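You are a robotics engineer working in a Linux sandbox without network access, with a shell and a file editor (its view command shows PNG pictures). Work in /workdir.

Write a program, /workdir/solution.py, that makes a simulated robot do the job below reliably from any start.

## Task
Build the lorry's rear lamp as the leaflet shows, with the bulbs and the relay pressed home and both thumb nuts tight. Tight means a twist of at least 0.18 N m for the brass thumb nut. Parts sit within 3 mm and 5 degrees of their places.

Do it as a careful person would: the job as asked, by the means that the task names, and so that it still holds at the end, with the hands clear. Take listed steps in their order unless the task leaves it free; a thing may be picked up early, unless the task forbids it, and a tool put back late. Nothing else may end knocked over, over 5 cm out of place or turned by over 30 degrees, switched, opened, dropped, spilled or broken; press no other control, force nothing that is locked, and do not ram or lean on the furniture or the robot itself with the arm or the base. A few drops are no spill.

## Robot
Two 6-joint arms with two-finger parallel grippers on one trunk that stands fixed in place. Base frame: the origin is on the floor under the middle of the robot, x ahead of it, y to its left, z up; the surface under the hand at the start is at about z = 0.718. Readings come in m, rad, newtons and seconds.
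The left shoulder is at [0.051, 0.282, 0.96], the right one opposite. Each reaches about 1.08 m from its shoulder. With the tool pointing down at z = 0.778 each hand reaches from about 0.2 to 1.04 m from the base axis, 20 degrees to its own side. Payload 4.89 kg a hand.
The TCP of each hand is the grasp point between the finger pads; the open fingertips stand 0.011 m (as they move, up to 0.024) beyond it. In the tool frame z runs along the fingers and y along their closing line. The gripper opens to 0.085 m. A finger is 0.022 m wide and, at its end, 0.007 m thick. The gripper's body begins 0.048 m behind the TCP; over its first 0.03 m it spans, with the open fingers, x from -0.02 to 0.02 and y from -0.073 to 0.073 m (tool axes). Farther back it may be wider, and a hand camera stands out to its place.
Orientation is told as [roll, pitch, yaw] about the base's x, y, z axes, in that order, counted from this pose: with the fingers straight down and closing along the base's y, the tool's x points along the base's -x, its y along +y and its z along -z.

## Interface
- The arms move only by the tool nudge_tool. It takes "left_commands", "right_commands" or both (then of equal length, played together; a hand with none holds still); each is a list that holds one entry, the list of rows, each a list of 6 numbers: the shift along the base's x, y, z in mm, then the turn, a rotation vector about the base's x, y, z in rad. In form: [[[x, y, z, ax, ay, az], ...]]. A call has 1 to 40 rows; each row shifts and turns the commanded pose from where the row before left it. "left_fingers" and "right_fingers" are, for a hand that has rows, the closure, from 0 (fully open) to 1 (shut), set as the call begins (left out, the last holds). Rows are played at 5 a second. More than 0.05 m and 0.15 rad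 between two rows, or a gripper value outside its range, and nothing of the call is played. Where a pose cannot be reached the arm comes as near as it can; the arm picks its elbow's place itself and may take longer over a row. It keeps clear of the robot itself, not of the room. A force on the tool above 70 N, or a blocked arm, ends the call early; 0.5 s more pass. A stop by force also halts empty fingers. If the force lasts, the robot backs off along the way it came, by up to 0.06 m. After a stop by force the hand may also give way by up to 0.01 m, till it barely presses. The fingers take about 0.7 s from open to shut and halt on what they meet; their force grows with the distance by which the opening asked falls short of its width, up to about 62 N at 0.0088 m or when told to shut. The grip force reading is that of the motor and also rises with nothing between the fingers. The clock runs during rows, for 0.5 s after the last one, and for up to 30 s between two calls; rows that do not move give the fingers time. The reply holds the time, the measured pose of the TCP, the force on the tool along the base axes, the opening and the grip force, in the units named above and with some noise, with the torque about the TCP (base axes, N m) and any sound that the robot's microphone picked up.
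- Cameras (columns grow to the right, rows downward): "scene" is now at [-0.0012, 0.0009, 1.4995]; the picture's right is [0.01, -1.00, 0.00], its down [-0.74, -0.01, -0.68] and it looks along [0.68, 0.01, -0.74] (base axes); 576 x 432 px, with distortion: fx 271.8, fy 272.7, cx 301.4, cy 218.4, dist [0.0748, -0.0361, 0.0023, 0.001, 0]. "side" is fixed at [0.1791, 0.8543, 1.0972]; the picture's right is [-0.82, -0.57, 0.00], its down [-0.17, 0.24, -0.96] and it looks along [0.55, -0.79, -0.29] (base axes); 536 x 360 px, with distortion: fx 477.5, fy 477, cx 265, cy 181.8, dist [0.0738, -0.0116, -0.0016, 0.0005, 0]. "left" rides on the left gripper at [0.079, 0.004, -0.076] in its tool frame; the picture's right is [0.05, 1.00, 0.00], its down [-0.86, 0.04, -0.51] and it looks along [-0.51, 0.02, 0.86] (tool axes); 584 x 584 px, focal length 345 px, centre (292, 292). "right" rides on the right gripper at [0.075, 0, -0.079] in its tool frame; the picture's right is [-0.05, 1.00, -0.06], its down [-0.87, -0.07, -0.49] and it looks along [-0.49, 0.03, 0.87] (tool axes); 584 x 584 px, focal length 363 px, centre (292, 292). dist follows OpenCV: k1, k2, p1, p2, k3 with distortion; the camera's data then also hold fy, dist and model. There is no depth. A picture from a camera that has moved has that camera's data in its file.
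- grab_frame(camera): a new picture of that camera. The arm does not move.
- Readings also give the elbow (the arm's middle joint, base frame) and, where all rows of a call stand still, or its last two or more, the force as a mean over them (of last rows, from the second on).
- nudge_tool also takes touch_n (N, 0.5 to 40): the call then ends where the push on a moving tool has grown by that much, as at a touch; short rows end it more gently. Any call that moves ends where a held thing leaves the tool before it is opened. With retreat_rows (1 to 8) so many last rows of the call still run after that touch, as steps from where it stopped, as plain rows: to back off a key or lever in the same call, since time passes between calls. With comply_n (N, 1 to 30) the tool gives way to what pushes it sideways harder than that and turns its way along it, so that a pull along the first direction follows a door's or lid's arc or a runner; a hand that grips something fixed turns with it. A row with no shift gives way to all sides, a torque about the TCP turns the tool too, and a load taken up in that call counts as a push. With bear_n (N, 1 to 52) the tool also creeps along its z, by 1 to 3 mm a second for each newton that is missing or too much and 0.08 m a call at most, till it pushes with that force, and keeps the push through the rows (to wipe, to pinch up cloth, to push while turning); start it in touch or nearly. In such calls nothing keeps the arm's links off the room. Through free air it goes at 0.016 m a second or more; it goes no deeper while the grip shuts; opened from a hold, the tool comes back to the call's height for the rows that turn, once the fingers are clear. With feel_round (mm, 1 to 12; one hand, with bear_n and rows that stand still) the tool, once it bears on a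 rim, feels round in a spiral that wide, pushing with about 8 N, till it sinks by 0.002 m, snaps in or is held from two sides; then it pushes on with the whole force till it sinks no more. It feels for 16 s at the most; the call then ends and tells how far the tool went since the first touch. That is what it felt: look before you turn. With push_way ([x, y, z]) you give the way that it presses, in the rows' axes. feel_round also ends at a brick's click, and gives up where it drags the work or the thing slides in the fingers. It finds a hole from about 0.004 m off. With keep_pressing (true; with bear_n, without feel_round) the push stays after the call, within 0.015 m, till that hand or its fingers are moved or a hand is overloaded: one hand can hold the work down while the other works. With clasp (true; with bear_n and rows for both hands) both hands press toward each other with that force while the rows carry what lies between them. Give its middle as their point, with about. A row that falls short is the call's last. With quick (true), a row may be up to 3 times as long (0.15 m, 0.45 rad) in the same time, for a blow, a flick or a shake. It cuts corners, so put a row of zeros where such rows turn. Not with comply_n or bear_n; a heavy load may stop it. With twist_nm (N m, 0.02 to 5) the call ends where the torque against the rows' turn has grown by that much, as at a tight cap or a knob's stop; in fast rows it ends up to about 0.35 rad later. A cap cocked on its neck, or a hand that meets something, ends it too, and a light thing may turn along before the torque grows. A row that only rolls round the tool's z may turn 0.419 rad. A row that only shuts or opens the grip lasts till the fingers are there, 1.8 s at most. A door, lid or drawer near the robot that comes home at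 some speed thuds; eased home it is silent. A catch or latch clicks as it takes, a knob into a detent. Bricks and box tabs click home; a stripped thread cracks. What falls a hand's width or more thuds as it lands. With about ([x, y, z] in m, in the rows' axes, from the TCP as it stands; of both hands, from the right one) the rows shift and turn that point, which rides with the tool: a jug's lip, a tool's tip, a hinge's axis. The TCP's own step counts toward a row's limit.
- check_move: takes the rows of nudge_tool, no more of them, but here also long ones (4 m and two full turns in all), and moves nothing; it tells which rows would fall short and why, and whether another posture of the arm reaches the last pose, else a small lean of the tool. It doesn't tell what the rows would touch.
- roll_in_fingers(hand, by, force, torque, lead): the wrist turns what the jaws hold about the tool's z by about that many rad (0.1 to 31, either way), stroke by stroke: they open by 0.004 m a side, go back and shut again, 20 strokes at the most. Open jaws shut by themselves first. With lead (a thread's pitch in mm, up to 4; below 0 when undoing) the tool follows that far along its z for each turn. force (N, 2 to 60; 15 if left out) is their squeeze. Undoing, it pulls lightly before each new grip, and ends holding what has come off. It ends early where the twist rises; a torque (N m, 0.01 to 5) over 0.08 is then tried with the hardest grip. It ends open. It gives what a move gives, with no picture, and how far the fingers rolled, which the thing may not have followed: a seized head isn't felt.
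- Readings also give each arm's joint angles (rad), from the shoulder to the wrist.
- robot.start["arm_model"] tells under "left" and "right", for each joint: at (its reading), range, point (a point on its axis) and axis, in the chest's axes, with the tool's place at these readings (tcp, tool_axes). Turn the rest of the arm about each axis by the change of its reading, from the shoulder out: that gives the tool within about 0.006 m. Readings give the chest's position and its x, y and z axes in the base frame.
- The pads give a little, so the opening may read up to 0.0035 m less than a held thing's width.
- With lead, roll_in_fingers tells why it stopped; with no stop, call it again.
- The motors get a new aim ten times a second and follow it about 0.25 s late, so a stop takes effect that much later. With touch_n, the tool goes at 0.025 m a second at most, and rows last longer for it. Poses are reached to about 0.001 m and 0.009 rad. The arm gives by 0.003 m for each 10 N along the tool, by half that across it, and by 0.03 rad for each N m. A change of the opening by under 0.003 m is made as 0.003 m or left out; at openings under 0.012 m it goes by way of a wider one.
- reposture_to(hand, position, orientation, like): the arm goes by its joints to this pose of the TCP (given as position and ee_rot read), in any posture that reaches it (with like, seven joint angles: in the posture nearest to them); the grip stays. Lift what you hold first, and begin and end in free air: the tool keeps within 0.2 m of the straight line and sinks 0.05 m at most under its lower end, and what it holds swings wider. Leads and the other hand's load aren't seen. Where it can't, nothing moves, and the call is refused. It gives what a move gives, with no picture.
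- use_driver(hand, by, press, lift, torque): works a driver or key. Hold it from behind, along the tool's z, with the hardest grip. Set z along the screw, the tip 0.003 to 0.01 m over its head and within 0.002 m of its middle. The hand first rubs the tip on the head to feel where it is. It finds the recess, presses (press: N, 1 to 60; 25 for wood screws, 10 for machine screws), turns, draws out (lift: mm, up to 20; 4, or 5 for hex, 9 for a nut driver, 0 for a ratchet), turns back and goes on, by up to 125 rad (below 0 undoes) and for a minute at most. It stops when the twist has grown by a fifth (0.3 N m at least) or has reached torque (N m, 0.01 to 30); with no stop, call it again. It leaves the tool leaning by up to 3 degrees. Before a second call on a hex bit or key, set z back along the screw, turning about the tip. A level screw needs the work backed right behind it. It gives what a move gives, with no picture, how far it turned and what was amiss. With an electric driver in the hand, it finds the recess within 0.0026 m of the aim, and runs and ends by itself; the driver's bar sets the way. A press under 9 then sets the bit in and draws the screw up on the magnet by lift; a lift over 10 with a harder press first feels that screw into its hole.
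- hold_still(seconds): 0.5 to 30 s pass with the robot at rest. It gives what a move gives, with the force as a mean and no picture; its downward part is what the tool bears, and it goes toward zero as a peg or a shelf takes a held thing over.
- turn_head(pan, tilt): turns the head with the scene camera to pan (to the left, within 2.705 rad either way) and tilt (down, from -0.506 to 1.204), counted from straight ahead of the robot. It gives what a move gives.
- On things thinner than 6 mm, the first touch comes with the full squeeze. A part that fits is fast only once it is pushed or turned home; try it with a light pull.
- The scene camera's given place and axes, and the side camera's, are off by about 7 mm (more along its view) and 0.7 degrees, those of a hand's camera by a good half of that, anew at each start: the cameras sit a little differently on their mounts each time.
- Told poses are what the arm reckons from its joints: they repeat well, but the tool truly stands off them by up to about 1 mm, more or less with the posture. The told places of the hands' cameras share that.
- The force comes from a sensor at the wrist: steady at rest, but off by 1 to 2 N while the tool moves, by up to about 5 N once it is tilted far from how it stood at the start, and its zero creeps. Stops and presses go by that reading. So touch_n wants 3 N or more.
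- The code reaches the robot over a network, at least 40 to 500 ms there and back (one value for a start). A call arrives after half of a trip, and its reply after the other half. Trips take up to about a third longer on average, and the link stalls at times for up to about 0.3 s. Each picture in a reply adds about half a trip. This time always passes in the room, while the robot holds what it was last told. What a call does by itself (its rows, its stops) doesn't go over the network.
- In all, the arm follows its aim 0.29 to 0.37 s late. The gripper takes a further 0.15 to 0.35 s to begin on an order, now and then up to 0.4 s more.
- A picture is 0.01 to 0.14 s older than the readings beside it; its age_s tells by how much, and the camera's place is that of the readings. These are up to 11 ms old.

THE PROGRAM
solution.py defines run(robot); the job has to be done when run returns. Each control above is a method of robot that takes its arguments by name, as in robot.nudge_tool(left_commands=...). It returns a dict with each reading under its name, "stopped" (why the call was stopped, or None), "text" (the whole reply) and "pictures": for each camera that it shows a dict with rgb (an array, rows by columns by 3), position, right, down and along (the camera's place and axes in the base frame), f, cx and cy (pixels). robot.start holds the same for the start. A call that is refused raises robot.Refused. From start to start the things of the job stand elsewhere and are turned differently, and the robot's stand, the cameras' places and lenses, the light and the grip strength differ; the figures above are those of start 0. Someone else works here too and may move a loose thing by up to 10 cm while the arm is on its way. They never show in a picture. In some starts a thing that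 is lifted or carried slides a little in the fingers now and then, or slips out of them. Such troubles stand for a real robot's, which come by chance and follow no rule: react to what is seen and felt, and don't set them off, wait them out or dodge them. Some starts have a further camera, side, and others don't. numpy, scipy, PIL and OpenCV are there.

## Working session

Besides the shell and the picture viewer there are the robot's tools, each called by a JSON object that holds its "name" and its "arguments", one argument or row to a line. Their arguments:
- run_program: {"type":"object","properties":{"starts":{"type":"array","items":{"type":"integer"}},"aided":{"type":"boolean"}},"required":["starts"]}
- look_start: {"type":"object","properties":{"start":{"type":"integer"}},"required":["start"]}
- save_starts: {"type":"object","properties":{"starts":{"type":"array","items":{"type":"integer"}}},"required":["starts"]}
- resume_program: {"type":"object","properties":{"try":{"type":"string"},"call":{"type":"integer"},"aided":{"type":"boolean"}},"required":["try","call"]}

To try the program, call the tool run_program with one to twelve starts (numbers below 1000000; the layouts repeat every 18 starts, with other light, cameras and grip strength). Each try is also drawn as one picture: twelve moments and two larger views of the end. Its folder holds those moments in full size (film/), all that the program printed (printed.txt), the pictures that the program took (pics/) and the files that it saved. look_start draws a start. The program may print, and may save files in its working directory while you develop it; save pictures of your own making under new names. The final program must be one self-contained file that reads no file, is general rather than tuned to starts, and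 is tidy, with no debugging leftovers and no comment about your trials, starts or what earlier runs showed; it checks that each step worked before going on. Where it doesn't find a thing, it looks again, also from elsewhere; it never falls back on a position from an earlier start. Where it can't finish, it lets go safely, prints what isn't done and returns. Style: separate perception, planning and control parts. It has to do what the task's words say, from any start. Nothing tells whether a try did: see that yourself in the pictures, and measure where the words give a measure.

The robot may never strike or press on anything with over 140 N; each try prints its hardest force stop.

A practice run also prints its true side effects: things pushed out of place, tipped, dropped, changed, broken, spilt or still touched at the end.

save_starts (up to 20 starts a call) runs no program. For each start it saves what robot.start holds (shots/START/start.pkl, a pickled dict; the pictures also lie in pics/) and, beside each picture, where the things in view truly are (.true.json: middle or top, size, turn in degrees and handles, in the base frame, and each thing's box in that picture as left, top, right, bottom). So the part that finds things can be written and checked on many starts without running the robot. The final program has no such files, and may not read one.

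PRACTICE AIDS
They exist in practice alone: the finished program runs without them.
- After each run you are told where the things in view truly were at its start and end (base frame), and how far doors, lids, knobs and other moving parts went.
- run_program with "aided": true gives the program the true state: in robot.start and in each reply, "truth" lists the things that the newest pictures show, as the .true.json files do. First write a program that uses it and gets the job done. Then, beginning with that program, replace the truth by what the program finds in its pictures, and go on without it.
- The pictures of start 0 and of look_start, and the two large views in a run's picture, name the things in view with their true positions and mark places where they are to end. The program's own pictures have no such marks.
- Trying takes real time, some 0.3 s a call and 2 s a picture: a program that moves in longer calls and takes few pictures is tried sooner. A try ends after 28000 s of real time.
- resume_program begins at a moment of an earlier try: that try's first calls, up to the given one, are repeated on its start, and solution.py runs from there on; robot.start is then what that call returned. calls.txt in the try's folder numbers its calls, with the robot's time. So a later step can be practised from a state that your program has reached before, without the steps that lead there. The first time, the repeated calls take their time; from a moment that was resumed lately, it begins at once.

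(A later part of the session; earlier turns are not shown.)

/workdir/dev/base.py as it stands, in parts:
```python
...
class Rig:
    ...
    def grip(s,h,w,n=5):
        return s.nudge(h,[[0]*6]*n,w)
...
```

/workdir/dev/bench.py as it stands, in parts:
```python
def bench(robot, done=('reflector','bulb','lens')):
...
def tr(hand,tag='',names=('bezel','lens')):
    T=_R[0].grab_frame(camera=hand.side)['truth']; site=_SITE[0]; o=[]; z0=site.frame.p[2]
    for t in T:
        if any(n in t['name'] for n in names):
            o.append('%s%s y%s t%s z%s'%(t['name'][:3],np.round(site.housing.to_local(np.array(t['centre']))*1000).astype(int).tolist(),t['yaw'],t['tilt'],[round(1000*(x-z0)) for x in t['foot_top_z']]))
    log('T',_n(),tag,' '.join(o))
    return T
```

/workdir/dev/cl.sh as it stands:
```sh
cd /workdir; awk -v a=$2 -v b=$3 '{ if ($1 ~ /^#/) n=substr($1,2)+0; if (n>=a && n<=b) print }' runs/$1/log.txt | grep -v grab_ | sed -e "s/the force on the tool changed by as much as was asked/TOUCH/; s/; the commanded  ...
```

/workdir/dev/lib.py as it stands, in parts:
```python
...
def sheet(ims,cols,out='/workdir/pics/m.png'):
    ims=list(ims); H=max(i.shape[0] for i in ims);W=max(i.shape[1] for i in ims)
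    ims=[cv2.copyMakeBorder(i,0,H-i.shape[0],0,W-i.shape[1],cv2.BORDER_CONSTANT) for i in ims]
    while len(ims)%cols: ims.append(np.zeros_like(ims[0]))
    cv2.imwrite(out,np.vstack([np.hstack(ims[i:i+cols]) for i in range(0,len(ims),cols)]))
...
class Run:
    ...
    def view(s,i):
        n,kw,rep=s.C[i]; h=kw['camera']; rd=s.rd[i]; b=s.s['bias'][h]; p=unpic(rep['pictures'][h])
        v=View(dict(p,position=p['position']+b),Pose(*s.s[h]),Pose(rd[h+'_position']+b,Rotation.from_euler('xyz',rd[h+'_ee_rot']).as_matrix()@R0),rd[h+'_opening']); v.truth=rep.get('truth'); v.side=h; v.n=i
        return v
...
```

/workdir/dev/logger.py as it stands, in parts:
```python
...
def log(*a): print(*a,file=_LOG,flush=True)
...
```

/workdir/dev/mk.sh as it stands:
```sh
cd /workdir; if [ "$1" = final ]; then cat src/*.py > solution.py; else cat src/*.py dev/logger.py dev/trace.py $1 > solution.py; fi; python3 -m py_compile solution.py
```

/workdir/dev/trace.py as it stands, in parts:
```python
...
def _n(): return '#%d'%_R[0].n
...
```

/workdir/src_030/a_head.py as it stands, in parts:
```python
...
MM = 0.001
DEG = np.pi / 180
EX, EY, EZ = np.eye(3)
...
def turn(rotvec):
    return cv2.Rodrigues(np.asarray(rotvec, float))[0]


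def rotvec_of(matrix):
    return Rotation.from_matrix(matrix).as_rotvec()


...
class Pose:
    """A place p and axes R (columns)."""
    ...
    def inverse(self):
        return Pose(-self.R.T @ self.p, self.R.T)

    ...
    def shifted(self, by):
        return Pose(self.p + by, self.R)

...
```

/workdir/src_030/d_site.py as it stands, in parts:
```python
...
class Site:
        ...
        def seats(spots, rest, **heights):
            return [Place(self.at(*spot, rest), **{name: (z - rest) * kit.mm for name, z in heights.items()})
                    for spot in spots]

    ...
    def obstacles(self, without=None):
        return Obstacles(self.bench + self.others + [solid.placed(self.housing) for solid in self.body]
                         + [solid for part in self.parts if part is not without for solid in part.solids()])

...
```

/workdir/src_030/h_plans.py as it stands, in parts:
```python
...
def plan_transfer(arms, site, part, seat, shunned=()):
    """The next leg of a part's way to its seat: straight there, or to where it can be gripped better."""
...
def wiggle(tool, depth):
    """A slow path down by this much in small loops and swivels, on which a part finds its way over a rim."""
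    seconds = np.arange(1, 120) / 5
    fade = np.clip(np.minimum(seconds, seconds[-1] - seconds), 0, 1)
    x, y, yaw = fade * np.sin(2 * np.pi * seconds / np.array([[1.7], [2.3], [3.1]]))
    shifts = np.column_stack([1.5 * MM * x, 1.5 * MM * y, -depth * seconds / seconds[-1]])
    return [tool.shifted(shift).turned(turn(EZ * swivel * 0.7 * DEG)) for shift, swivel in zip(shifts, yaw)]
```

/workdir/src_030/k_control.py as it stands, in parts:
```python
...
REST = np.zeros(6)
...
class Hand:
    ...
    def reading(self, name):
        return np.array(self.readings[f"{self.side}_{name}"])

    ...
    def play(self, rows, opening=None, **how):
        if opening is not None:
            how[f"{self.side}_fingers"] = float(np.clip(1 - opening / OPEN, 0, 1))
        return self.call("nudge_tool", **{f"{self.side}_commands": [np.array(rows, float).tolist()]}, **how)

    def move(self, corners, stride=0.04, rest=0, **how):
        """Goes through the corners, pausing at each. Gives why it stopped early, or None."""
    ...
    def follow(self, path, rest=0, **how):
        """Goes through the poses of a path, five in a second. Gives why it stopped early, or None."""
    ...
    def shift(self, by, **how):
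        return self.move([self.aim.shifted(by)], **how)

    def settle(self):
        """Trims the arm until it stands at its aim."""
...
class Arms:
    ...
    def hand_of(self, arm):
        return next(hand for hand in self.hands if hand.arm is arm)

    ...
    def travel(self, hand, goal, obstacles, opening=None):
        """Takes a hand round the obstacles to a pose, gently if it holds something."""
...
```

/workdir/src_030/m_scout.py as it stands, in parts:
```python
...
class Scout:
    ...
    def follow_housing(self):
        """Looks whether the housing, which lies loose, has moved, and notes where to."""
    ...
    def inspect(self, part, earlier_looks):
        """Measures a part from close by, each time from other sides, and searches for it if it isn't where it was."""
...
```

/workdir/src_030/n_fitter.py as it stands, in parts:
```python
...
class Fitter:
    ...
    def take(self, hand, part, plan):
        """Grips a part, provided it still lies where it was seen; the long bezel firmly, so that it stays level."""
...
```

View /tmp/m.png

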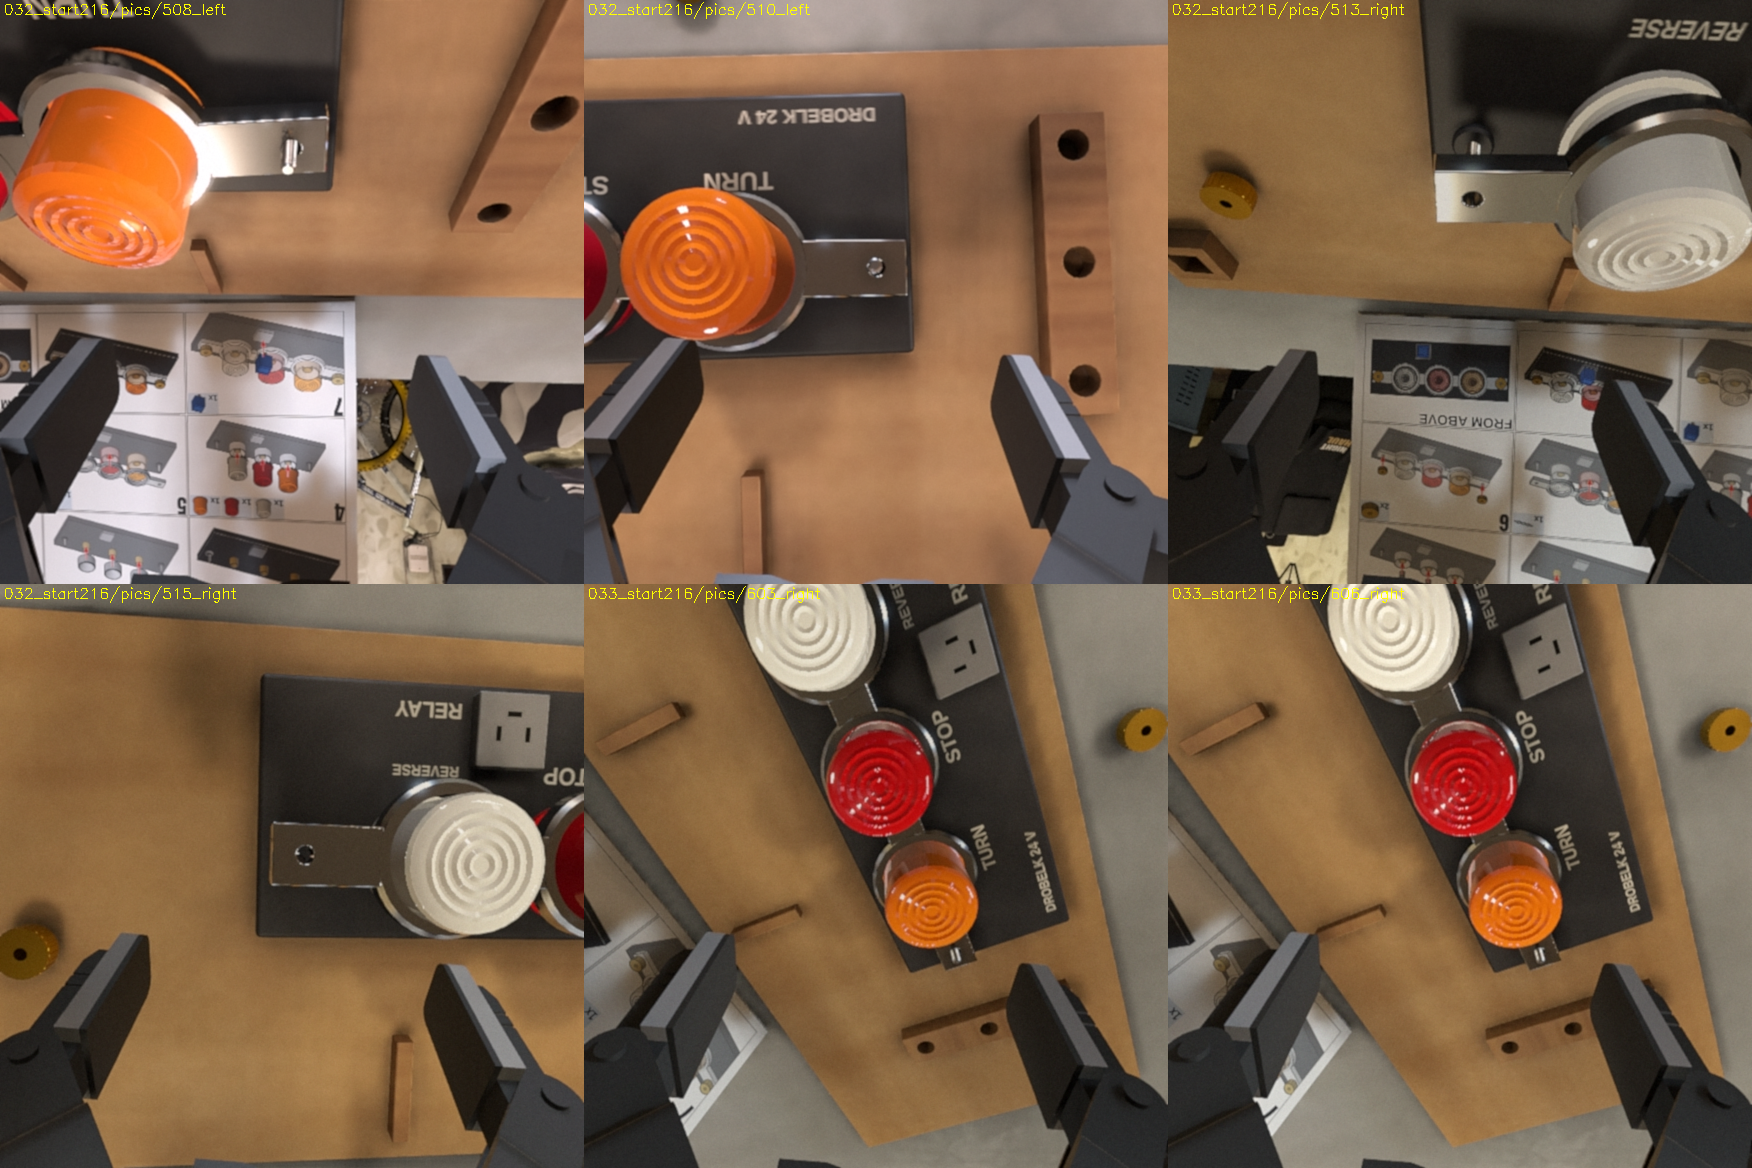

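```bash
cd /workdir && cat >> dev/bench.py <<'E'
def grab_bezel(robot):
    r,arms,scout,site,fitter=B=bench(robot); kit=site.kit
    scout.follow_housing()
    bz=site.parts[0]; seat=site.seats[kit.bezel][0]
    t=[t for t in tr(arms.working,'start') if 'bezel' in t['name']][0]
    bz.pose=Pose(np.array(t['centre'])-EZ*0.005,turn(EZ*t['yaw']*DEG)); scout.inspect(bz,0)
    plan=plan_transfer([h.arm for h in arms.hands],site,bz,seat); hand=arms.hand_of(plan.arm); fitter.take(hand,bz,plan)
    tool=plan.put.tool@(hand.held@plan.grip.pose).inverse()
    arms.travel(hand,tool.shifted(EZ*(seat.rim+0.016)),site.obstacles(bz))
    return B,bz,seat,plan,hand,tool
def ft(hand,tool,base=None,tag=''):
    R=_SITE[0].housing.R; w=np.r_[hand.force@R,hand.reading('wrist_torque')@R]
    if base is not None: log('F',_n(),tag,'d',((hand.tool.p-tool.p)@R*1000).round(1),(rotvec_of(hand.tool.R@tool.R.T)@R/DEG).round(1),'F',(w-base)[:3].round(1),'M',(w-base)[3:].round(2),hand.heard)
    return w
E
cat > dev/e41.py <<'E'

def run(robot):
    (r,arms,scout,site,fitter),bz,seat,plan,hand,tool=grab_bezel(robot)
    hand.move([tool.shifted(EZ*(seat.rim+0.004))],0.005); hand.settle(); hand.play([REST]*4); base=ft(hand,tool); tr(hand,'above')
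    for k in range(16):
        hand.shift(-0.0015*EZ,rest=3); w=ft(hand,tool,base)
        if k%3==2: tr(hand)
        if (w-base)[2]>14: break
    tr(hand,'low')
    for k in range(8):
        hand.shift(0.004*EZ,rest=3); w=ft(hand,tool,base)
        if k%2: tr(hand)
E
sh dev/mk.sh "dev/st_213.py dev/bench.py dev/e41.py"
```

```text
(no output)
```

{"name": "resume_program", "arguments": {
  "try": "030_start213",
  "call": 364,
  "aided": true
}}

```text
start 213: the program ran to its end; ended at 668 s after 56 calls; force stops 0; side effects: rear bezel is still touched; picture: runs/034_start213/film.png
truly, at the start (base frame, m): lamp reflector middle [0.802, 0.347, 0.74], turned -128.0 degrees; amber lamp lens middle [0.659, -0.389, 0.755], turned -150.0 degrees; lamp reflector middle [0.83, 0.268, 0.74], turned -76.0 degrees; red lamp lens middle [0.764, -0.341, 0.755], turned 38.0 degrees; lamp reflector middle [0.887, 0.305, 0.74], turned 19.0 degrees; white lamp lens middle [0.603, -0.252, 0.752], turned 41.0 degrees; chrome lamp bezel middle [0.891, -0.045, 0.742], turned 105.0 degrees; lamp bulb middle [0.646, 0.306, 0.729], turned 37.0 degrees; lamp bulb middle [0.811, 0.172, 0.738], turned -66.0 degrees; lamp bulb middle [0.609, 0.022, 0.729], turned -142.0 degrees; brass thumb nut middle [0.842, -0.407, 0.735], turned 153.0 degrees; brass thumb nut middle [0.884, -0.215, 0.735], turned 95.0 degrees; flasher relay middle [0.891, -0.394, 0.741], turned -46.0 degrees; rear lamp housing middle [0.735, -0.014, 0.748], turned -94.0 degrees
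truly, at the end (base frame, m): lamp reflector middle [0.764, 0.063, 0.756], turned -141.0 degrees; amber lamp lens middle [0.764, 0.063, 0.771], turned -112.0 degrees; lamp reflector middle [0.752, -0.094, 0.756], turned 160.0 degrees; red lamp lens middle [0.758, -0.015, 0.771], turned 88.0 degrees; lamp reflector middle [0.759, -0.016, 0.756], turned -49.0 degrees; white lamp lens middle [0.752, -0.094, 0.771], turned 105.0 degrees; chrome lamp bezel middle [0.758, -0.015, 0.814], turned 85.0 degrees; lamp bulb middle [0.752, -0.094, 0.766], turned 90.0 degrees; lamp bulb middle [0.758, -0.016, 0.766], turned 47.0 degrees; lamp bulb middle [0.765, 0.063, 0.766], turned 36.0 degrees; brass thumb nut middle [0.843, -0.407, 0.735], turned 153.0 degrees; brass thumb nut middle [0.884, -0.215, 0.735], turned 95.0 degrees; flasher relay middle [0.891, -0.394, 0.741], turned -47.0 degrees; rear lamp housing middle [0.735, -0.014, 0.748], turned -95.0 degrees; lamp kit board middle [0.788, -0.018, 0.731], turned -94.0 degrees; lamp leaflet middle [1.057, -0.039, 0.851], turned -94.0 degrees
truly, parts that move: brown carton left wall turns from 90 (shut) to 0 (open) degrees: 2 at the start, 2 to 2 on the way, 2 at the end
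```

```bash
cd /workdir; cat > dev/last.sh <<'E'
cd /workdir; for r in $(ls runs | tail -${1:-1}); do echo $r; grep -v '^ *#' runs/$r/log.txt | tr -s ' ' | cut -c1-${2:-200}; done
E
sh dev/last.sh
```

```text
034_start213
HOUSING #5 [0.2 0.2] -0.08 s0.80 [0.4 0.8]
T #6 start amb[-79, 24, 29] y-112.0 t0 z[1, 56] red[0, 24, 29] y88.0 t0 z[1, 56] whi[79, 24, 29] y105.0 t0 z[1, 56] chr[19, 159, 0] y105.0 t0 z[-5, 5]
EXAMINE #10 bezel at[ 19.7 161.1 -0.3] t1 err[-0.3 -0.3 -0.1] T0 s0.44
PLAN bezel R c1.2 tilt10/10 w71 op85/85 seat
SEEN #12 bezel at[ 19.7 161.1 -0.3] t1 err[-0.3 -0.3 -0.1] T0 s0.45 [-0. -0.1 -0. ]
T #22 above amb[-79, 24, 29] y-112.0 t0 z[1, 56] red[0, 24, 29] y88.0 t0 z[1, 56] whi[79, 24, 29] y105.0 t0 z[1, 56] chr[0, 24, 64] y85.0 t1 z[58, 70]
F #23 d [ 0.5 0.3 53.3] [-0.1 -0. -0.2] F [ 0.1 -0.3 0.2] M [ 0.04 0.01 -0.03] 
F #24 d [ 0.5 0.2 51.7] [-0.1 -0. -0.2] F [0.5 0. 0.6] M [-0. 0.06 0. ] 
F #25 d [ 0.5 0.4 50.4] [-0.1 -0. -0.2] F [ 0.6 -0.2 0.2] M [0.03 0.06 0. ] 
T #26 amb[-79, 24, 29] y-112.0 t0 z[1, 56] red[0, 24, 29] y88.0 t0 z[1, 56] whi[79, 24, 29] y105.0 t0 z[1, 56] chr[1, 24, 60] y85.0 t1 z[54, 65]
F #27 d [ 0.2 0.5 49. ] [-0.1 -0. -0.2] F [ 0.4 -0.6 0.1] M [ 0.09 0.05 -0.01] 
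F #28 d [ 0.6 0.3 47.7] [-0.1 -0. -0.2] F [ 0.9 -0.4 0.3] M [ 0.06 0.12 -0.01] 
F #29 d [ 0.4 -0.4 46.1] [-0.1 -0. -0.2] F [0.9 0.1 0.1] M [-0.01 0.11 0. ] 
T #30 amb[-79, 24, 29] y-112.0 t0 z[1, 56] red[0, 24, 29] y88.0 t0 z[1, 56] whi[79, 24, 29] y105.0 t0 z[1, 56] chr[1, 24, 56] y85.0 t1 z[50, 61]
F #31 d [ 0.3 -0.3 44.8] [-0.1 -0. -0.2] F [0.8 0.2 0. ] M [-0.02 0.11 0. ] 
F #32 d [ 0.3 -0.4 43. ] [-0.1 -0. -0.2] F [ 0.7 -0.1 0.2] M [ 0.02 0.08 -0.01] 
F #33 d [ 0.5 -0.4 41.7] [-0.1 -0. -0.2] F [0.9 0.2 0.2] M [-0.04 0.13 0.01] 
T #34 amb[-79, 24, 29] y-112.0 t0 z[1, 56] red[0, 24, 29] y88.0 t0 z[1, 56] whi[79, 24, 29] y105.0 t0 z[1, 56] chr[1, 24, 51] y85.0 t1 z[45, 57]
F #35 d [ 0.2 -0.6 40.1] [-0.1 -0. -0.2] F [0.5 0. 0.2] M [-0.02 0.04 0. ] 
F #36 d [ 0.3 -0.4 38.9] [-0.1 -0. -0.2] F [ 0.4 -0.1 0.1] M [-0. 0.04 0. ] 
F #37 d [ 0.4 -0.4 36.6] [-0.1 -0. -0.2] F [ 0.4 -0.1 0. ] M [0.01 0.05 0. ] 
T #38 amb[-79, 24, 29] y-112.0 t0 z[1, 56] red[0, 24, 29] y88.0 t0 z[1, 56] whi[79, 24, 29] y105.0 t0 z[1, 56] chr[1, 24, 46] y85.0 t1 z[41, 52]
F #39 d [ 0.1 -0.1 35.4] [-0.1 -0. -0.2] F [ 0.6 -0.2 0. ] M [0.01 0.08 0. ] 
F #40 d [ 0.3 -0.1 34. ] [-0.1 -0. -0.2] F [ 0.3 -0.2 0. ] M [ 0.03 0.03 -0.01] 
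F #41 d [ 0.1 -0.3 32.5] [-0.1 -0. -0.2] F [ 0.9 -0.2 0.1] M [ 0.04 0.12 -0.01] 
T #42 amb[-79, 24, 29] y-112.0 t0 z[1, 56] red[0, 24, 29] y88.0 t0 z[1, 56] whi[79, 24, 29] y105.0 t0 z[1, 56] chr[0, 24, 42] y85.0 t1 z[36, 47]
F #43 d [ 0.2 -0.2 31. ] [-0.1 -0. -0.2] F [ 0.5 -0.5 0.2] M [ 0.05 0.07 -0.01] 
T #44 low amb[-79, 24, 29] y-112.0 t0 z[1, 56] red[0, 24, 29] y88.0 t0 z[1, 56] whi[79, 24, 29] y105.0 t0 z[1, 56] chr[0, 24, 40] y85.0 t1 z[35, 46]
F #45 d [ 0.2 -0.2 35.1] [-0.1 -0. -0.2] F [ 0.6 0.2 -0.4] M [-0.02 0.09 0. ] 
F #46 d [-0.1 -0.1 39. ] [-0.1 -0. -0.2] F [ 0.2 0.1 -0.6] M [-0. 0.03 -0.01] 
T #47 amb[-79, 24, 29] y-112.0 t0 z[1, 56] red[0, 24, 29] y88.0 t0 z[1, 56] whi[79, 24, 29] y105.0 t0 z[1, 56] chr[0, 24, 48] y85.0 t1 z[43, 54]
F #48 d [ 0.2 0.1 43.1] [-0.1 -0. -0.2] F [ 0.9 0.3 -0.8] M [-0.03 0.13 -0.01] 
F #49 d [-0. -0. 46.7] [-0.1 -0. -0.2] F [ 0.3 -0.5 -1.1] M [ 0.09 0.08 -0.03] 
T #50 amb[-79, 24, 29] y-112.0 t0 z[1, 56] red[0, 24, 29] y88.0 t0 z[1, 56] whi[79, 24, 29] y105.0 t0 z[1, 56] chr[0, 24, 56] y85.0 t1 z[50, 61]
F #51 d [-0. -0. 50.7] [-0.1 -0. -0.2] F [ 0.9 0.1 -1.2] M [ 0.01 0.14 -0.01] 
F #52 d [ 0.1 0. 54.6] [-0.1 -0. -0.2] F [ 0.7 0.1 -0.8] M [ 0. 0.1 -0.01] 
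T #53 amb[-79, 24, 29] y-112.0 t0 z[1, 56] red[0, 24, 29] y88.0 t0 z[1, 56] whi[79, 24, 29] y105.0 t0 z[1, 56] chr[0, 24, 64] y85.0 t1 z[59, 70]
F #54 d [-0. 0.1 58.6] [-0.1 -0. -0.2] F [ 0.4 -0.3 -0.5] M [ 0.06 0.05 -0.02] 
F #55 d [-0.1 0.1 62.8] [-0.1 -0. -0.2] F [ 0.6 -0.5 -1.3] M [ 0.08 0.12 -0.03] 
T #56 amb[-79, 24, 29] y-112.0 t0 z[1, 56] red[0, 24, 29] y88.0 t0 z[1, 56] whi[79, 24, 29] y105.0 t0 z[1, 56] chr[0, 24, 72] y85.0 t1 z[67, 78]
```

```bash
cd /workdir && cat > dev/e42.py <<'E'

def run(robot):
    (r,arms,scout,site,fitter),bz,seat,plan,hand,tool=grab_bezel(robot); H=site.housing
    hand.move([tool.shifted(EZ*(seat.rim+0.006))],0.005); hand.settle(); hand.play([REST]*4); base=ft(hand,tool); tr(hand,'above')
    path=wiggle(hand.aim,0.01)
    for k in range(0,len(path),20):
        s=hand.follow(path[k:k+20],touch_n=10); ft(hand,tool,base,'wig %s'%bool(s)); tr(hand)
    for k in range(4):
        hand.shift(-0.002*EZ,rest=3); w=ft(hand,tool,base,'down')
    tr(hand)
    home=hand.aim
    for nm,way in (('+y',H.y),('-y',-H.y),('+x',H.x),('-x',-H.x)):
        for d in (1,2,3):
            hand.move([home.shifted(way*d*MM)],rest=3); ft(hand,tool,base,nm)
        tr(hand)
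        hand.move([home],rest=3); ft(hand,tool,base,'home')
    for k in range(4):
        hand.shift(0.005*EZ,rest=3); w=ft(hand,tool,base,'up')
        if k%2: tr(hand)
E
sh dev/mk.sh "dev/st_213.py dev/bench.py dev/e42.py"
```

```text
(no output)
```

{"name": "resume_program", "arguments": {
  "try": "030_start213",
  "call": 364,
  "aided": true
}}

```text
start 213: the program ran to its end; ended at 698 s after 66 calls; force stops 0; side effects: rear bezel is still touched; picture: runs/035_start213/film.png
truly, at the start (base frame, m): lamp reflector middle [0.802, 0.347, 0.74], turned -128.0 degrees; amber lamp lens middle [0.659, -0.389, 0.755], turned -150.0 degrees; lamp reflector middle [0.83, 0.268, 0.74], turned -76.0 degrees; red lamp lens middle [0.764, -0.341, 0.755], turned 38.0 degrees; lamp reflector middle [0.887, 0.305, 0.74], turned 19.0 degrees; white lamp lens middle [0.603, -0.252, 0.752], turned 41.0 degrees; chrome lamp bezel middle [0.891, -0.045, 0.742], turned 105.0 degrees; lamp bulb middle [0.646, 0.306, 0.729], turned 37.0 degrees; lamp bulb middle [0.811, 0.172, 0.738], turned -66.0 degrees; lamp bulb middle [0.609, 0.022, 0.729], turned -142.0 degrees; brass thumb nut middle [0.842, -0.407, 0.735], turned 153.0 degrees; brass thumb nut middle [0.884, -0.215, 0.735], turned 95.0 degrees; flasher relay middle [0.891, -0.394, 0.741], turned -46.0 degrees; rear lamp housing middle [0.735, -0.014, 0.748], turned -94.0 degrees
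truly, at the end (base frame, m): amber lamp lens middle [0.763, 0.064, 0.771], turned -114.0 degrees; red lamp lens middle [0.759, -0.014, 0.771], turned 89.0 degrees; white lamp lens middle [0.755, -0.093, 0.771], turned 43.0 degrees; chrome lamp bezel middle [0.758, -0.014, 0.801], turned 89.0 degrees; brass thumb nut middle [0.843, -0.407, 0.735], turned 153.0 degrees; brass thumb nut middle [0.885, -0.215, 0.735], turned 95.0 degrees; flasher relay middle [0.891, -0.394, 0.741], turned -47.0 degrees; rear lamp housing middle [0.735, -0.013, 0.748], turned -94.0 degrees; lamp kit board middle [0.788, -0.017, 0.731], turned -94.0 degrees; lamp leaflet middle [1.057, -0.039, 0.851], turned -94.0 degrees; brown carton left wall middle [0.646, 0.082, 0.424], turned to 2.0 degrees (shut 90.0, open 0.0); brown carton back wall middle [0.583, -0.087, 0.423], turned to 178.0 degrees (shut 90.0, open 0.0)
truly, parts that move: brown carton left wall turns from 90 (shut) to 0 (open) degrees: 2 at the start, 2 to 2 on the way, 2 at the end; brown carton back wall turns from 90 (shut) to 0 (open) degrees: 178 at the start, 178 to 178 on the way, 178 at the end
```

```bash
cd /workdir; sh dev/last.sh | tail -n +6
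```

```text
SEEN #12 bezel at[ 19.6 161.2 -0.4] t0 err[-0.2 -0.2 -0.1] T0 s0.45 [-0.3 -0.1 -0.1]
T #23 above amb[-79, 24, 29] y-111.0 t0 z[1, 56] red[0, 24, 29] y88.0 t0 z[1, 56] whi[78, 24, 29] y38.0 t0 z[1, 56] chr[0, 24, 60] y89.0 t0 z[55, 65]
F #24 wig False d [ 0.2 0.9 56.5] [-0. -0.1 -0.2] F [-2.6 -0.1 2.1] M [ 0.01 -0.12 -0.32] 
T #25 amb[-79, 22, 30] y-111.0 t2 z[0, 59] red[0, 24, 29] y88.0 t0 z[1, 56] whi[79, 26, 29] y39.0 t0 z[1, 56] chr[0, 25, 59] y89.0 t1 z[52, 66]
F #26 wig False d [-0.2 -0.4 54.8] [ 0.2 0.3 -0.8] F [-0.1 4.4 1.4] M [ 0.13 -0.01 -0.15] 
T #27 amb[-79, 22, 29] y-112.0 t2 z[1, 58] red[0, 24, 29] y88.0 t0 z[1, 56] whi[79, 26, 29] y39.0 t0 z[1, 56] chr[0, 24, 57] y88.0 t1 z[50, 64]
F #28 wig False d [-1.8 0.2 51.1] [-0.1 0. -0.7] F [ 1.8 1.2 -0.7] M [-0.04 -0.02 -0.06] 
T #29 amb[-80, 23, 29] y-112.0 t2 z[0, 58] red[0, 24, 29] y89.0 t0 z[1, 56] whi[78, 27, 30] y40.0 t2 z[1, 59] chr[-1, 24, 54] y88.0 t3 z[41, 67]
F #30 wig False d [ 0. 1.2 49.5] [ 0.3 0.2 -0.1] F [ 1.1 2.2 -0.2] M [ 0.1 0.08 -0.36] 
T #31 amb[-79, 23, 29] y-113.0 t1 z[1, 57] red[-1, 25, 29] y88.0 t0 z[1, 56] whi[78, 28, 30] y40.0 t4 z[0, 61] chr[0, 25, 52] y89.0 t3 z[38, 66]
F #32 wig False d [ 0.3 -0.7 47.8] [ 0.2 0.3 -0.3] F [ 0.2 4.2 -1.1] M [ 0.12 0.24 -0.19] 
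T #33 amb[-79, 22, 29] y-113.0 t2 z[0, 58] red[-1, 24, 29] y89.0 t0 z[1, 56] whi[79, 26, 29] y41.0 t1 z[1, 57] chr[1, 23, 50] y89.0 t6 z[30, 71]
F #34 wig False d [-0.7 -0. 46.2] [ 0.1 0.4 -0.5] F [ 2.2 2.8 -1. ] M [ 0.07 0.18 -0.2 ] 
T #35 amb[-80, 22, 29] y-114.0 t1 z[1, 57] red[-1, 24, 29] y89.0 t0 z[1, 56] whi[78, 27, 30] y41.0 t3 z[1, 59] chr[0, 24, 49] y89.0 t6 z[27, 71]
F #36 down d [-0.5 0.5 45. ] [ 0.2 0.5 -0.7] F [2.7 2.5 1. ] M [ 0.07 0.13 -0.35] 
F #37 down d [-0.5 0.4 44.5] [ 0.2 0.4 -0.8] F [2.8 0.6 3.8] M [ 0.09 0.07 -0.38] 
F #38 down d [-0.5 0.4 44.5] [ 0.4 0.3 -0.7] F [ 3.7 -0.7 8.4] M [ 0.1 0.03 -0.37] 
F #39 down d [-0.6 0.4 44.4] [ 0.5 0.3 -0.8] F [ 4. -2. 12.] M [ 0.14 -0.07 -0.37] 
T #40 amb[-80, 23, 28] y-114.0 t0 z[1, 56] red[-1, 24, 28] y89.0 t0 z[1, 56] whi[78, 27, 30] y41.0 t3 z[1, 60] chr[-1, 25, 47] y88.0 t7 z[24, 71]
F #41 +y d [-0.6 0.6 44.4] [ 0.4 0.2 -0.7] F [ 1.8 -4. 12.6] M [ 0.12 -0.08 -0.38] 
F #42 +y d [-0.5 0.9 44.4] [ 0.3 0.2 -0.7] F [ 2.3 -6.3 13.2] M [ 0.08 -0.04 -0.43] 
F #43 +y d [-0.4 1. 44.6] [ 0.2 0.3 -0.7] F [ 2.2 -6.1 13.5] M [-0.01 -0.12 -0.42] 
T #44 amb[-80, 23, 29] y-114.0 t1 z[1, 57] red[-2, 25, 28] y89.0 t0 z[1, 56] whi[77, 28, 30] y42.0 t3 z[0, 60] chr[-1, 25, 47] y88.0 t7 z[24, 71]
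F #45 home d [-0.5 0.7 44.6] [ 0.6 0.1 -0.7] F [ 1.3 -1.2 12. ] M [ 0.08 -0.14 -0.32] 
F #46 -y d [-0.5 0.6 44.5] [ 0.7 0.2 -0.6] F [ 0.4 1.7 10.8] M [ 0.09 -0.17 -0.33] 
F #47 -y d [-0.5 0.5 44.5] [ 0.8 0.2 -0.6] F [ 2.6 4.3 10.4] M [ 0.15 -0.11 -0.3 ] 
F #48 -y d [-0.8 0.3 44.3] [ 1. 0.1 -0.6] F [ 2. 7.1 10. ] M [ 0.23 -0.12 -0.3 ] 
T #49 amb[-80, 23, 28] y-113.0 t0 z[1, 56] red[-2, 25, 28] y89.0 t0 z[1, 56] whi[78, 27, 30] y42.0 t3 z[0, 60] chr[-1, 25, 47] y88.0 t7 z[24, 71]
F #50 home d [-0.8 0.5 44.4] [ 0.6 0.1 -0.6] F [ 3.6 -0.9 12.2] M [ 0.08 -0.15 -0.3 ] 
F #51 +x d [-0.8 0.6 44.4] [ 0.6 0.1 -0.6] F [ 1.4 -0.8 12.3] M [ 0.04 -0.15 -0.28] 
F #52 +x d [-0.7 0.6 44.4] [ 0.6 0.1 -0.6] F [-1.4 -0.7 12.2] M [ 0.08 -0.19 -0.31] 
F #53 +x d [-0.2 0.8 44.2] [ 0.6 0.1 -0.5] F [-3.1 -0.1 11.3] M [ 0.06 -0.24 -0.25] 
T #54 amb[-80, 23, 28] y-113.0 t0 z[1, 56] red[-2, 25, 28] y89.0 t0 z[1, 56] whi[77, 28, 30] y42.0 t3 z[0, 60] chr[-1, 25, 47] y89.0 t7 z[24, 71]
F #55 home d [-0.2 0.8 44.2] [ 0.6 0.1 -0.5] F [ 3.7 -1.1 11.7] M [ 0.1 -0.11 -0.21] 
F #56 -x d [-0.4 0.9 44.2] [ 0.6 0.1 -0.5] F [ 6.1 -1.4 12.4] M [ 0.06 -0.12 -0.19] 
F #57 -x d [-0.9 0.7 44.3] [ 0.5 0. -0.5] F [ 7.7 -1.5 12.7] M [ 0.07 -0.16 -0.23] 
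F #58 -x d [-1.2 0.7 44.3] [ 0.6 0.1 -0.6] F [ 7.7 -1.3 13.1] M [ 0.04 -0.19 -0.22] 
T #59 amb[-80, 23, 29] y-113.0 t0 z[1, 56] red[-2, 25, 28] y89.0 t0 z[1, 56] whi[76, 28, 30] y43.0 t4 z[0, 61] chr[-2, 25, 47] y88.0 t7 z[24, 71]
F #60 home d [-1.3 0.6 44.3] [ 0.6 0. -0.5] F [ 0.7 -0.5 12.1] M [ 0.07 -0.23 -0.23] 
F #61 up d [-1.2 0.7 44.4] [ 0.3 0.1 -0.5] F [-0.5 2.7 3.4] M [ 0.03 -0.14 -0.24] 
F #62 up d [-0.9 -0.4 46.5] [-0.1 0.3 0. ] F [-0.5 0.2 -4.3] M [ 0.08 -0.07 0.02] 
T #63 amb[-80, 22, 30] y-114.0 t2 z[1, 58] red[-2, 25, 29] y89.0 t0 z[1, 56] whi[78, 27, 30] y43.0 t2 z[1, 59] chr[-1, 24, 49] y89.0 t7 z[26, 73]
F #64 up d [-0.9 -0.6 51. ] [-0.1 0.2 0.1] F [-0. 0.2 -4.3] M [-0.07 0.02 0.12] 
F #65 up d [-0.7 -0.4 56. ] [-0. 0.3 0.1] F [ 0. -0.2 -4.7] M [-0.01 0.05 0.12] 
T #66 amb[-80, 23, 29] y-114.0 t0 z[1, 56] red[-2, 25, 29] y89.0 t0 z[1, 56] whi[78, 27, 29] y43.0 t2 z[1, 58] chr[-1, 24, 59] y89.0 t7 z[35, 83]
```

```bash
cd /workdir && for r in 034_start213 035_start213; do sh dev/cl.sh $r 11 23 150 | sed -e 's/ t[0-9]* p/ p/'; done; python3 - <<'E'
exec(open('/workdir/dev/lib.py').read())
ims=[]
for run,i in (('034_start213',22),('035_start213',23),('028_start61',440),('028_start61',472),('028_start104',None),('028_start200',None)):
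    R=Run(run)
    if i is None: i=[int(l.split()[1][1:]) for l in open(f'runs/{run}/log.txt').read().split('STEP bezel')[1].split('\n') if l.startswith('INHAND')][0]
    ims.append(R.view(i).rgb[:,:,::-1])
sheet(ims,3,'/tmp/m.png')
E
```

```text
#11 {quick: True, f: 0.0} 9rows r p[891.5 -43. 788.3] r[ -0.5 -10.2 74.9] F[-0.5 0.6 0. ] T[-0.08 -0.08 -0.01] op85.3 g0
SEEN #12 bezel at[ 19.7 161.1 -0.3] t1 err[-0.3 -0.3 -0.1] T0 s0.45 [-0.  -0.1 -0. ]
#13 {touch_n: 5} 8rows r p[890.8 -43.1 753.3] r[ -0.5 -10.2 74.9] F[0.6 0.4 0.8] T[-0.06 0.07 0.03] op85.3 g0
#14 {f: 0.226} 2rows r p[890.8 -43.2 753.5] r[ -0.5 -10.2 74.9] F[0.3 0.7 1. ] T[-0.1 0.03 0. ] op70.4 g20
#15 1rows r p[890.8 -43.2 753.5] r[ -0.5 -10.2 74.9] F[0.3 0.7 0.9] T[-0.1 0.05 0.03] op70.4 g20
#16 {f: 0.344} 2rows r p[890.8 -43.2 753.6] r[ -0.5 -10.2 74.9] F[0.2 0.8 1.4] T[-0.13 0.04 0.04] op70.4 g50
#17 1rows r p[890.8 -43.2 753.6] r[ -0.5 -10.2 74.9] F[0.4 0.5 1.2] T[-0.06 0.06 0.01] op70.4 g50
#18 13rows r p[759.5 -13.4 830.1] r[ 0. -9.9 55.7] F[-0.3 0.1 -0.9] T[-0.01 -0.04 0.03] op70.4 g50
#19 3rows r p[759.4 -13.2 818.1] r[ 0. -9.9 55.7] F[-0.4 0.3 -0.6] T[-0.04 -0.06 0.02] op70.4 g50
#20 2rows r p[759.3 -13.3 817.7] r[ 0. -9.9 55.1] F[ 0. 0.6 -1. ] T[-0.09 -0.01 0.02] op70.4 g50
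#21 4rows r p[759.3 -13.3 817.7] r[ 0. -9.9 55.2] F[ 0.1 0.7 -0.9] T[-0.09 0.01 0.03] op70.4 g49
T #22 above amb[-79, 24, 29] y-112.0 t0 z[1, 56] red[0, 24, 29] y88.0 t0 z[1, 56] whi[79, 24, 29] y105.0 t0 z[1, 56] chr[0, 24, 64] y85.0 t1 z[58, 70]
#23 4rows r p[759.3 -14.2 816.1] r[ 0. -9.9 55.2] F[-0.2 0.6 -0.7] T[-0.08 -0.03 0. ] op70.4 g50
F #23  d [ 0.5  0.3 53.3] [-0.1 -0.  -0.2] F [ 0.1 -0.3  0.2] M [ 0.04  0.01 -0.03] 
#11 {quick: True, f: 0.0} 9rows r p[890.8 -43.3 788.3] r[ -0.4 -10.1 75. ] F[-0.5 0.5 0.2] T[-0.07 -0.08 0. ] op85.3 g0
SEEN #12 bezel at[ 19.6 161.2 -0.4] t0 err[-0.2 -0.2 -0.1] T0 s0.45 [-0.3 -0.1 -0.1]
#13 {touch_n: 5} 8rows r p[891.2 -43.5 752.9] r[ -0.4 -10.1 75. ] F[-0.5 0. 0.2] T[ 0. -0.08 0.01] op85.3 g0
#14 {f: 0.226} 2rows r p[891.2 -43.6 752.9] r[ -0.4 -10.1 75. ] F[-0.5 0.4 0.1] T[-0.03 -0.08 0. ] op70.4 g20
#15 1rows r p[891.2 -43.6 752.9] r[ -0.4 -10.1 75. ] F[-0.3 0.2 -0.1] T[ 0. -0.06 0.04] op70.4 g20
#16 {f: 0.344} 2rows r p[891.2 -43.6 753. ] r[ -0.4 -10.1 75. ] F[-0.4 0.1 0.4] T[-0.01 -0.04 0.02] op70.4 g50
#17 1rows r p[891.2 -43.6 753. ] r[ -0.4 -10.1 75. ] F[-0.3 0.4 0.4] T[-0.05 -0.05 0.01] op70.4 g50
#18 13rows r p[758.5 -14.5 829.5] r[ -0.2 -10. 55.8] F[-0.3 -0.3 -0.5] T[ 0.03 -0.05 0.01] op69.6 g46
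#19 3rows r p[758.5 -14.4 820.1] r[-0.3 -9.8 55.7] F[-0.6 0. 0.7] T[-0.12 -0.02 0. ] op69.6 g46
#20 2rows r p[758.5 -14.4 820. ] r[ 0. -10.1 55.6] F[-0.3 0.2 3.2] T[-0.12 -0.01 -0.06] op69.6 g46
#21 2rows r p[758.6 -13.9 819.9] r[ -0.1 -10.1 55.4] F[-0.2 -0.3 2.9] T[-0.02 -0.05 -0.1 ] op69.6 g46
#22 4rows r p[758.6 -13.9 819.9] r[ -0.1 -10.1 55.4] F[-0.1 -0.2 2.8] T[-0.02 -0.02 -0.12] op69.6 g46
T #23 above amb[-79, 24, 29] y-111.0 t0 z[1, 56] red[0, 24, 29] y88.0 t0 z[1, 56] whi[78, 24, 29] y38.0 t0 z[1, 56] chr[0, 24, 60] y89.0 t0 z[55, 65]
```

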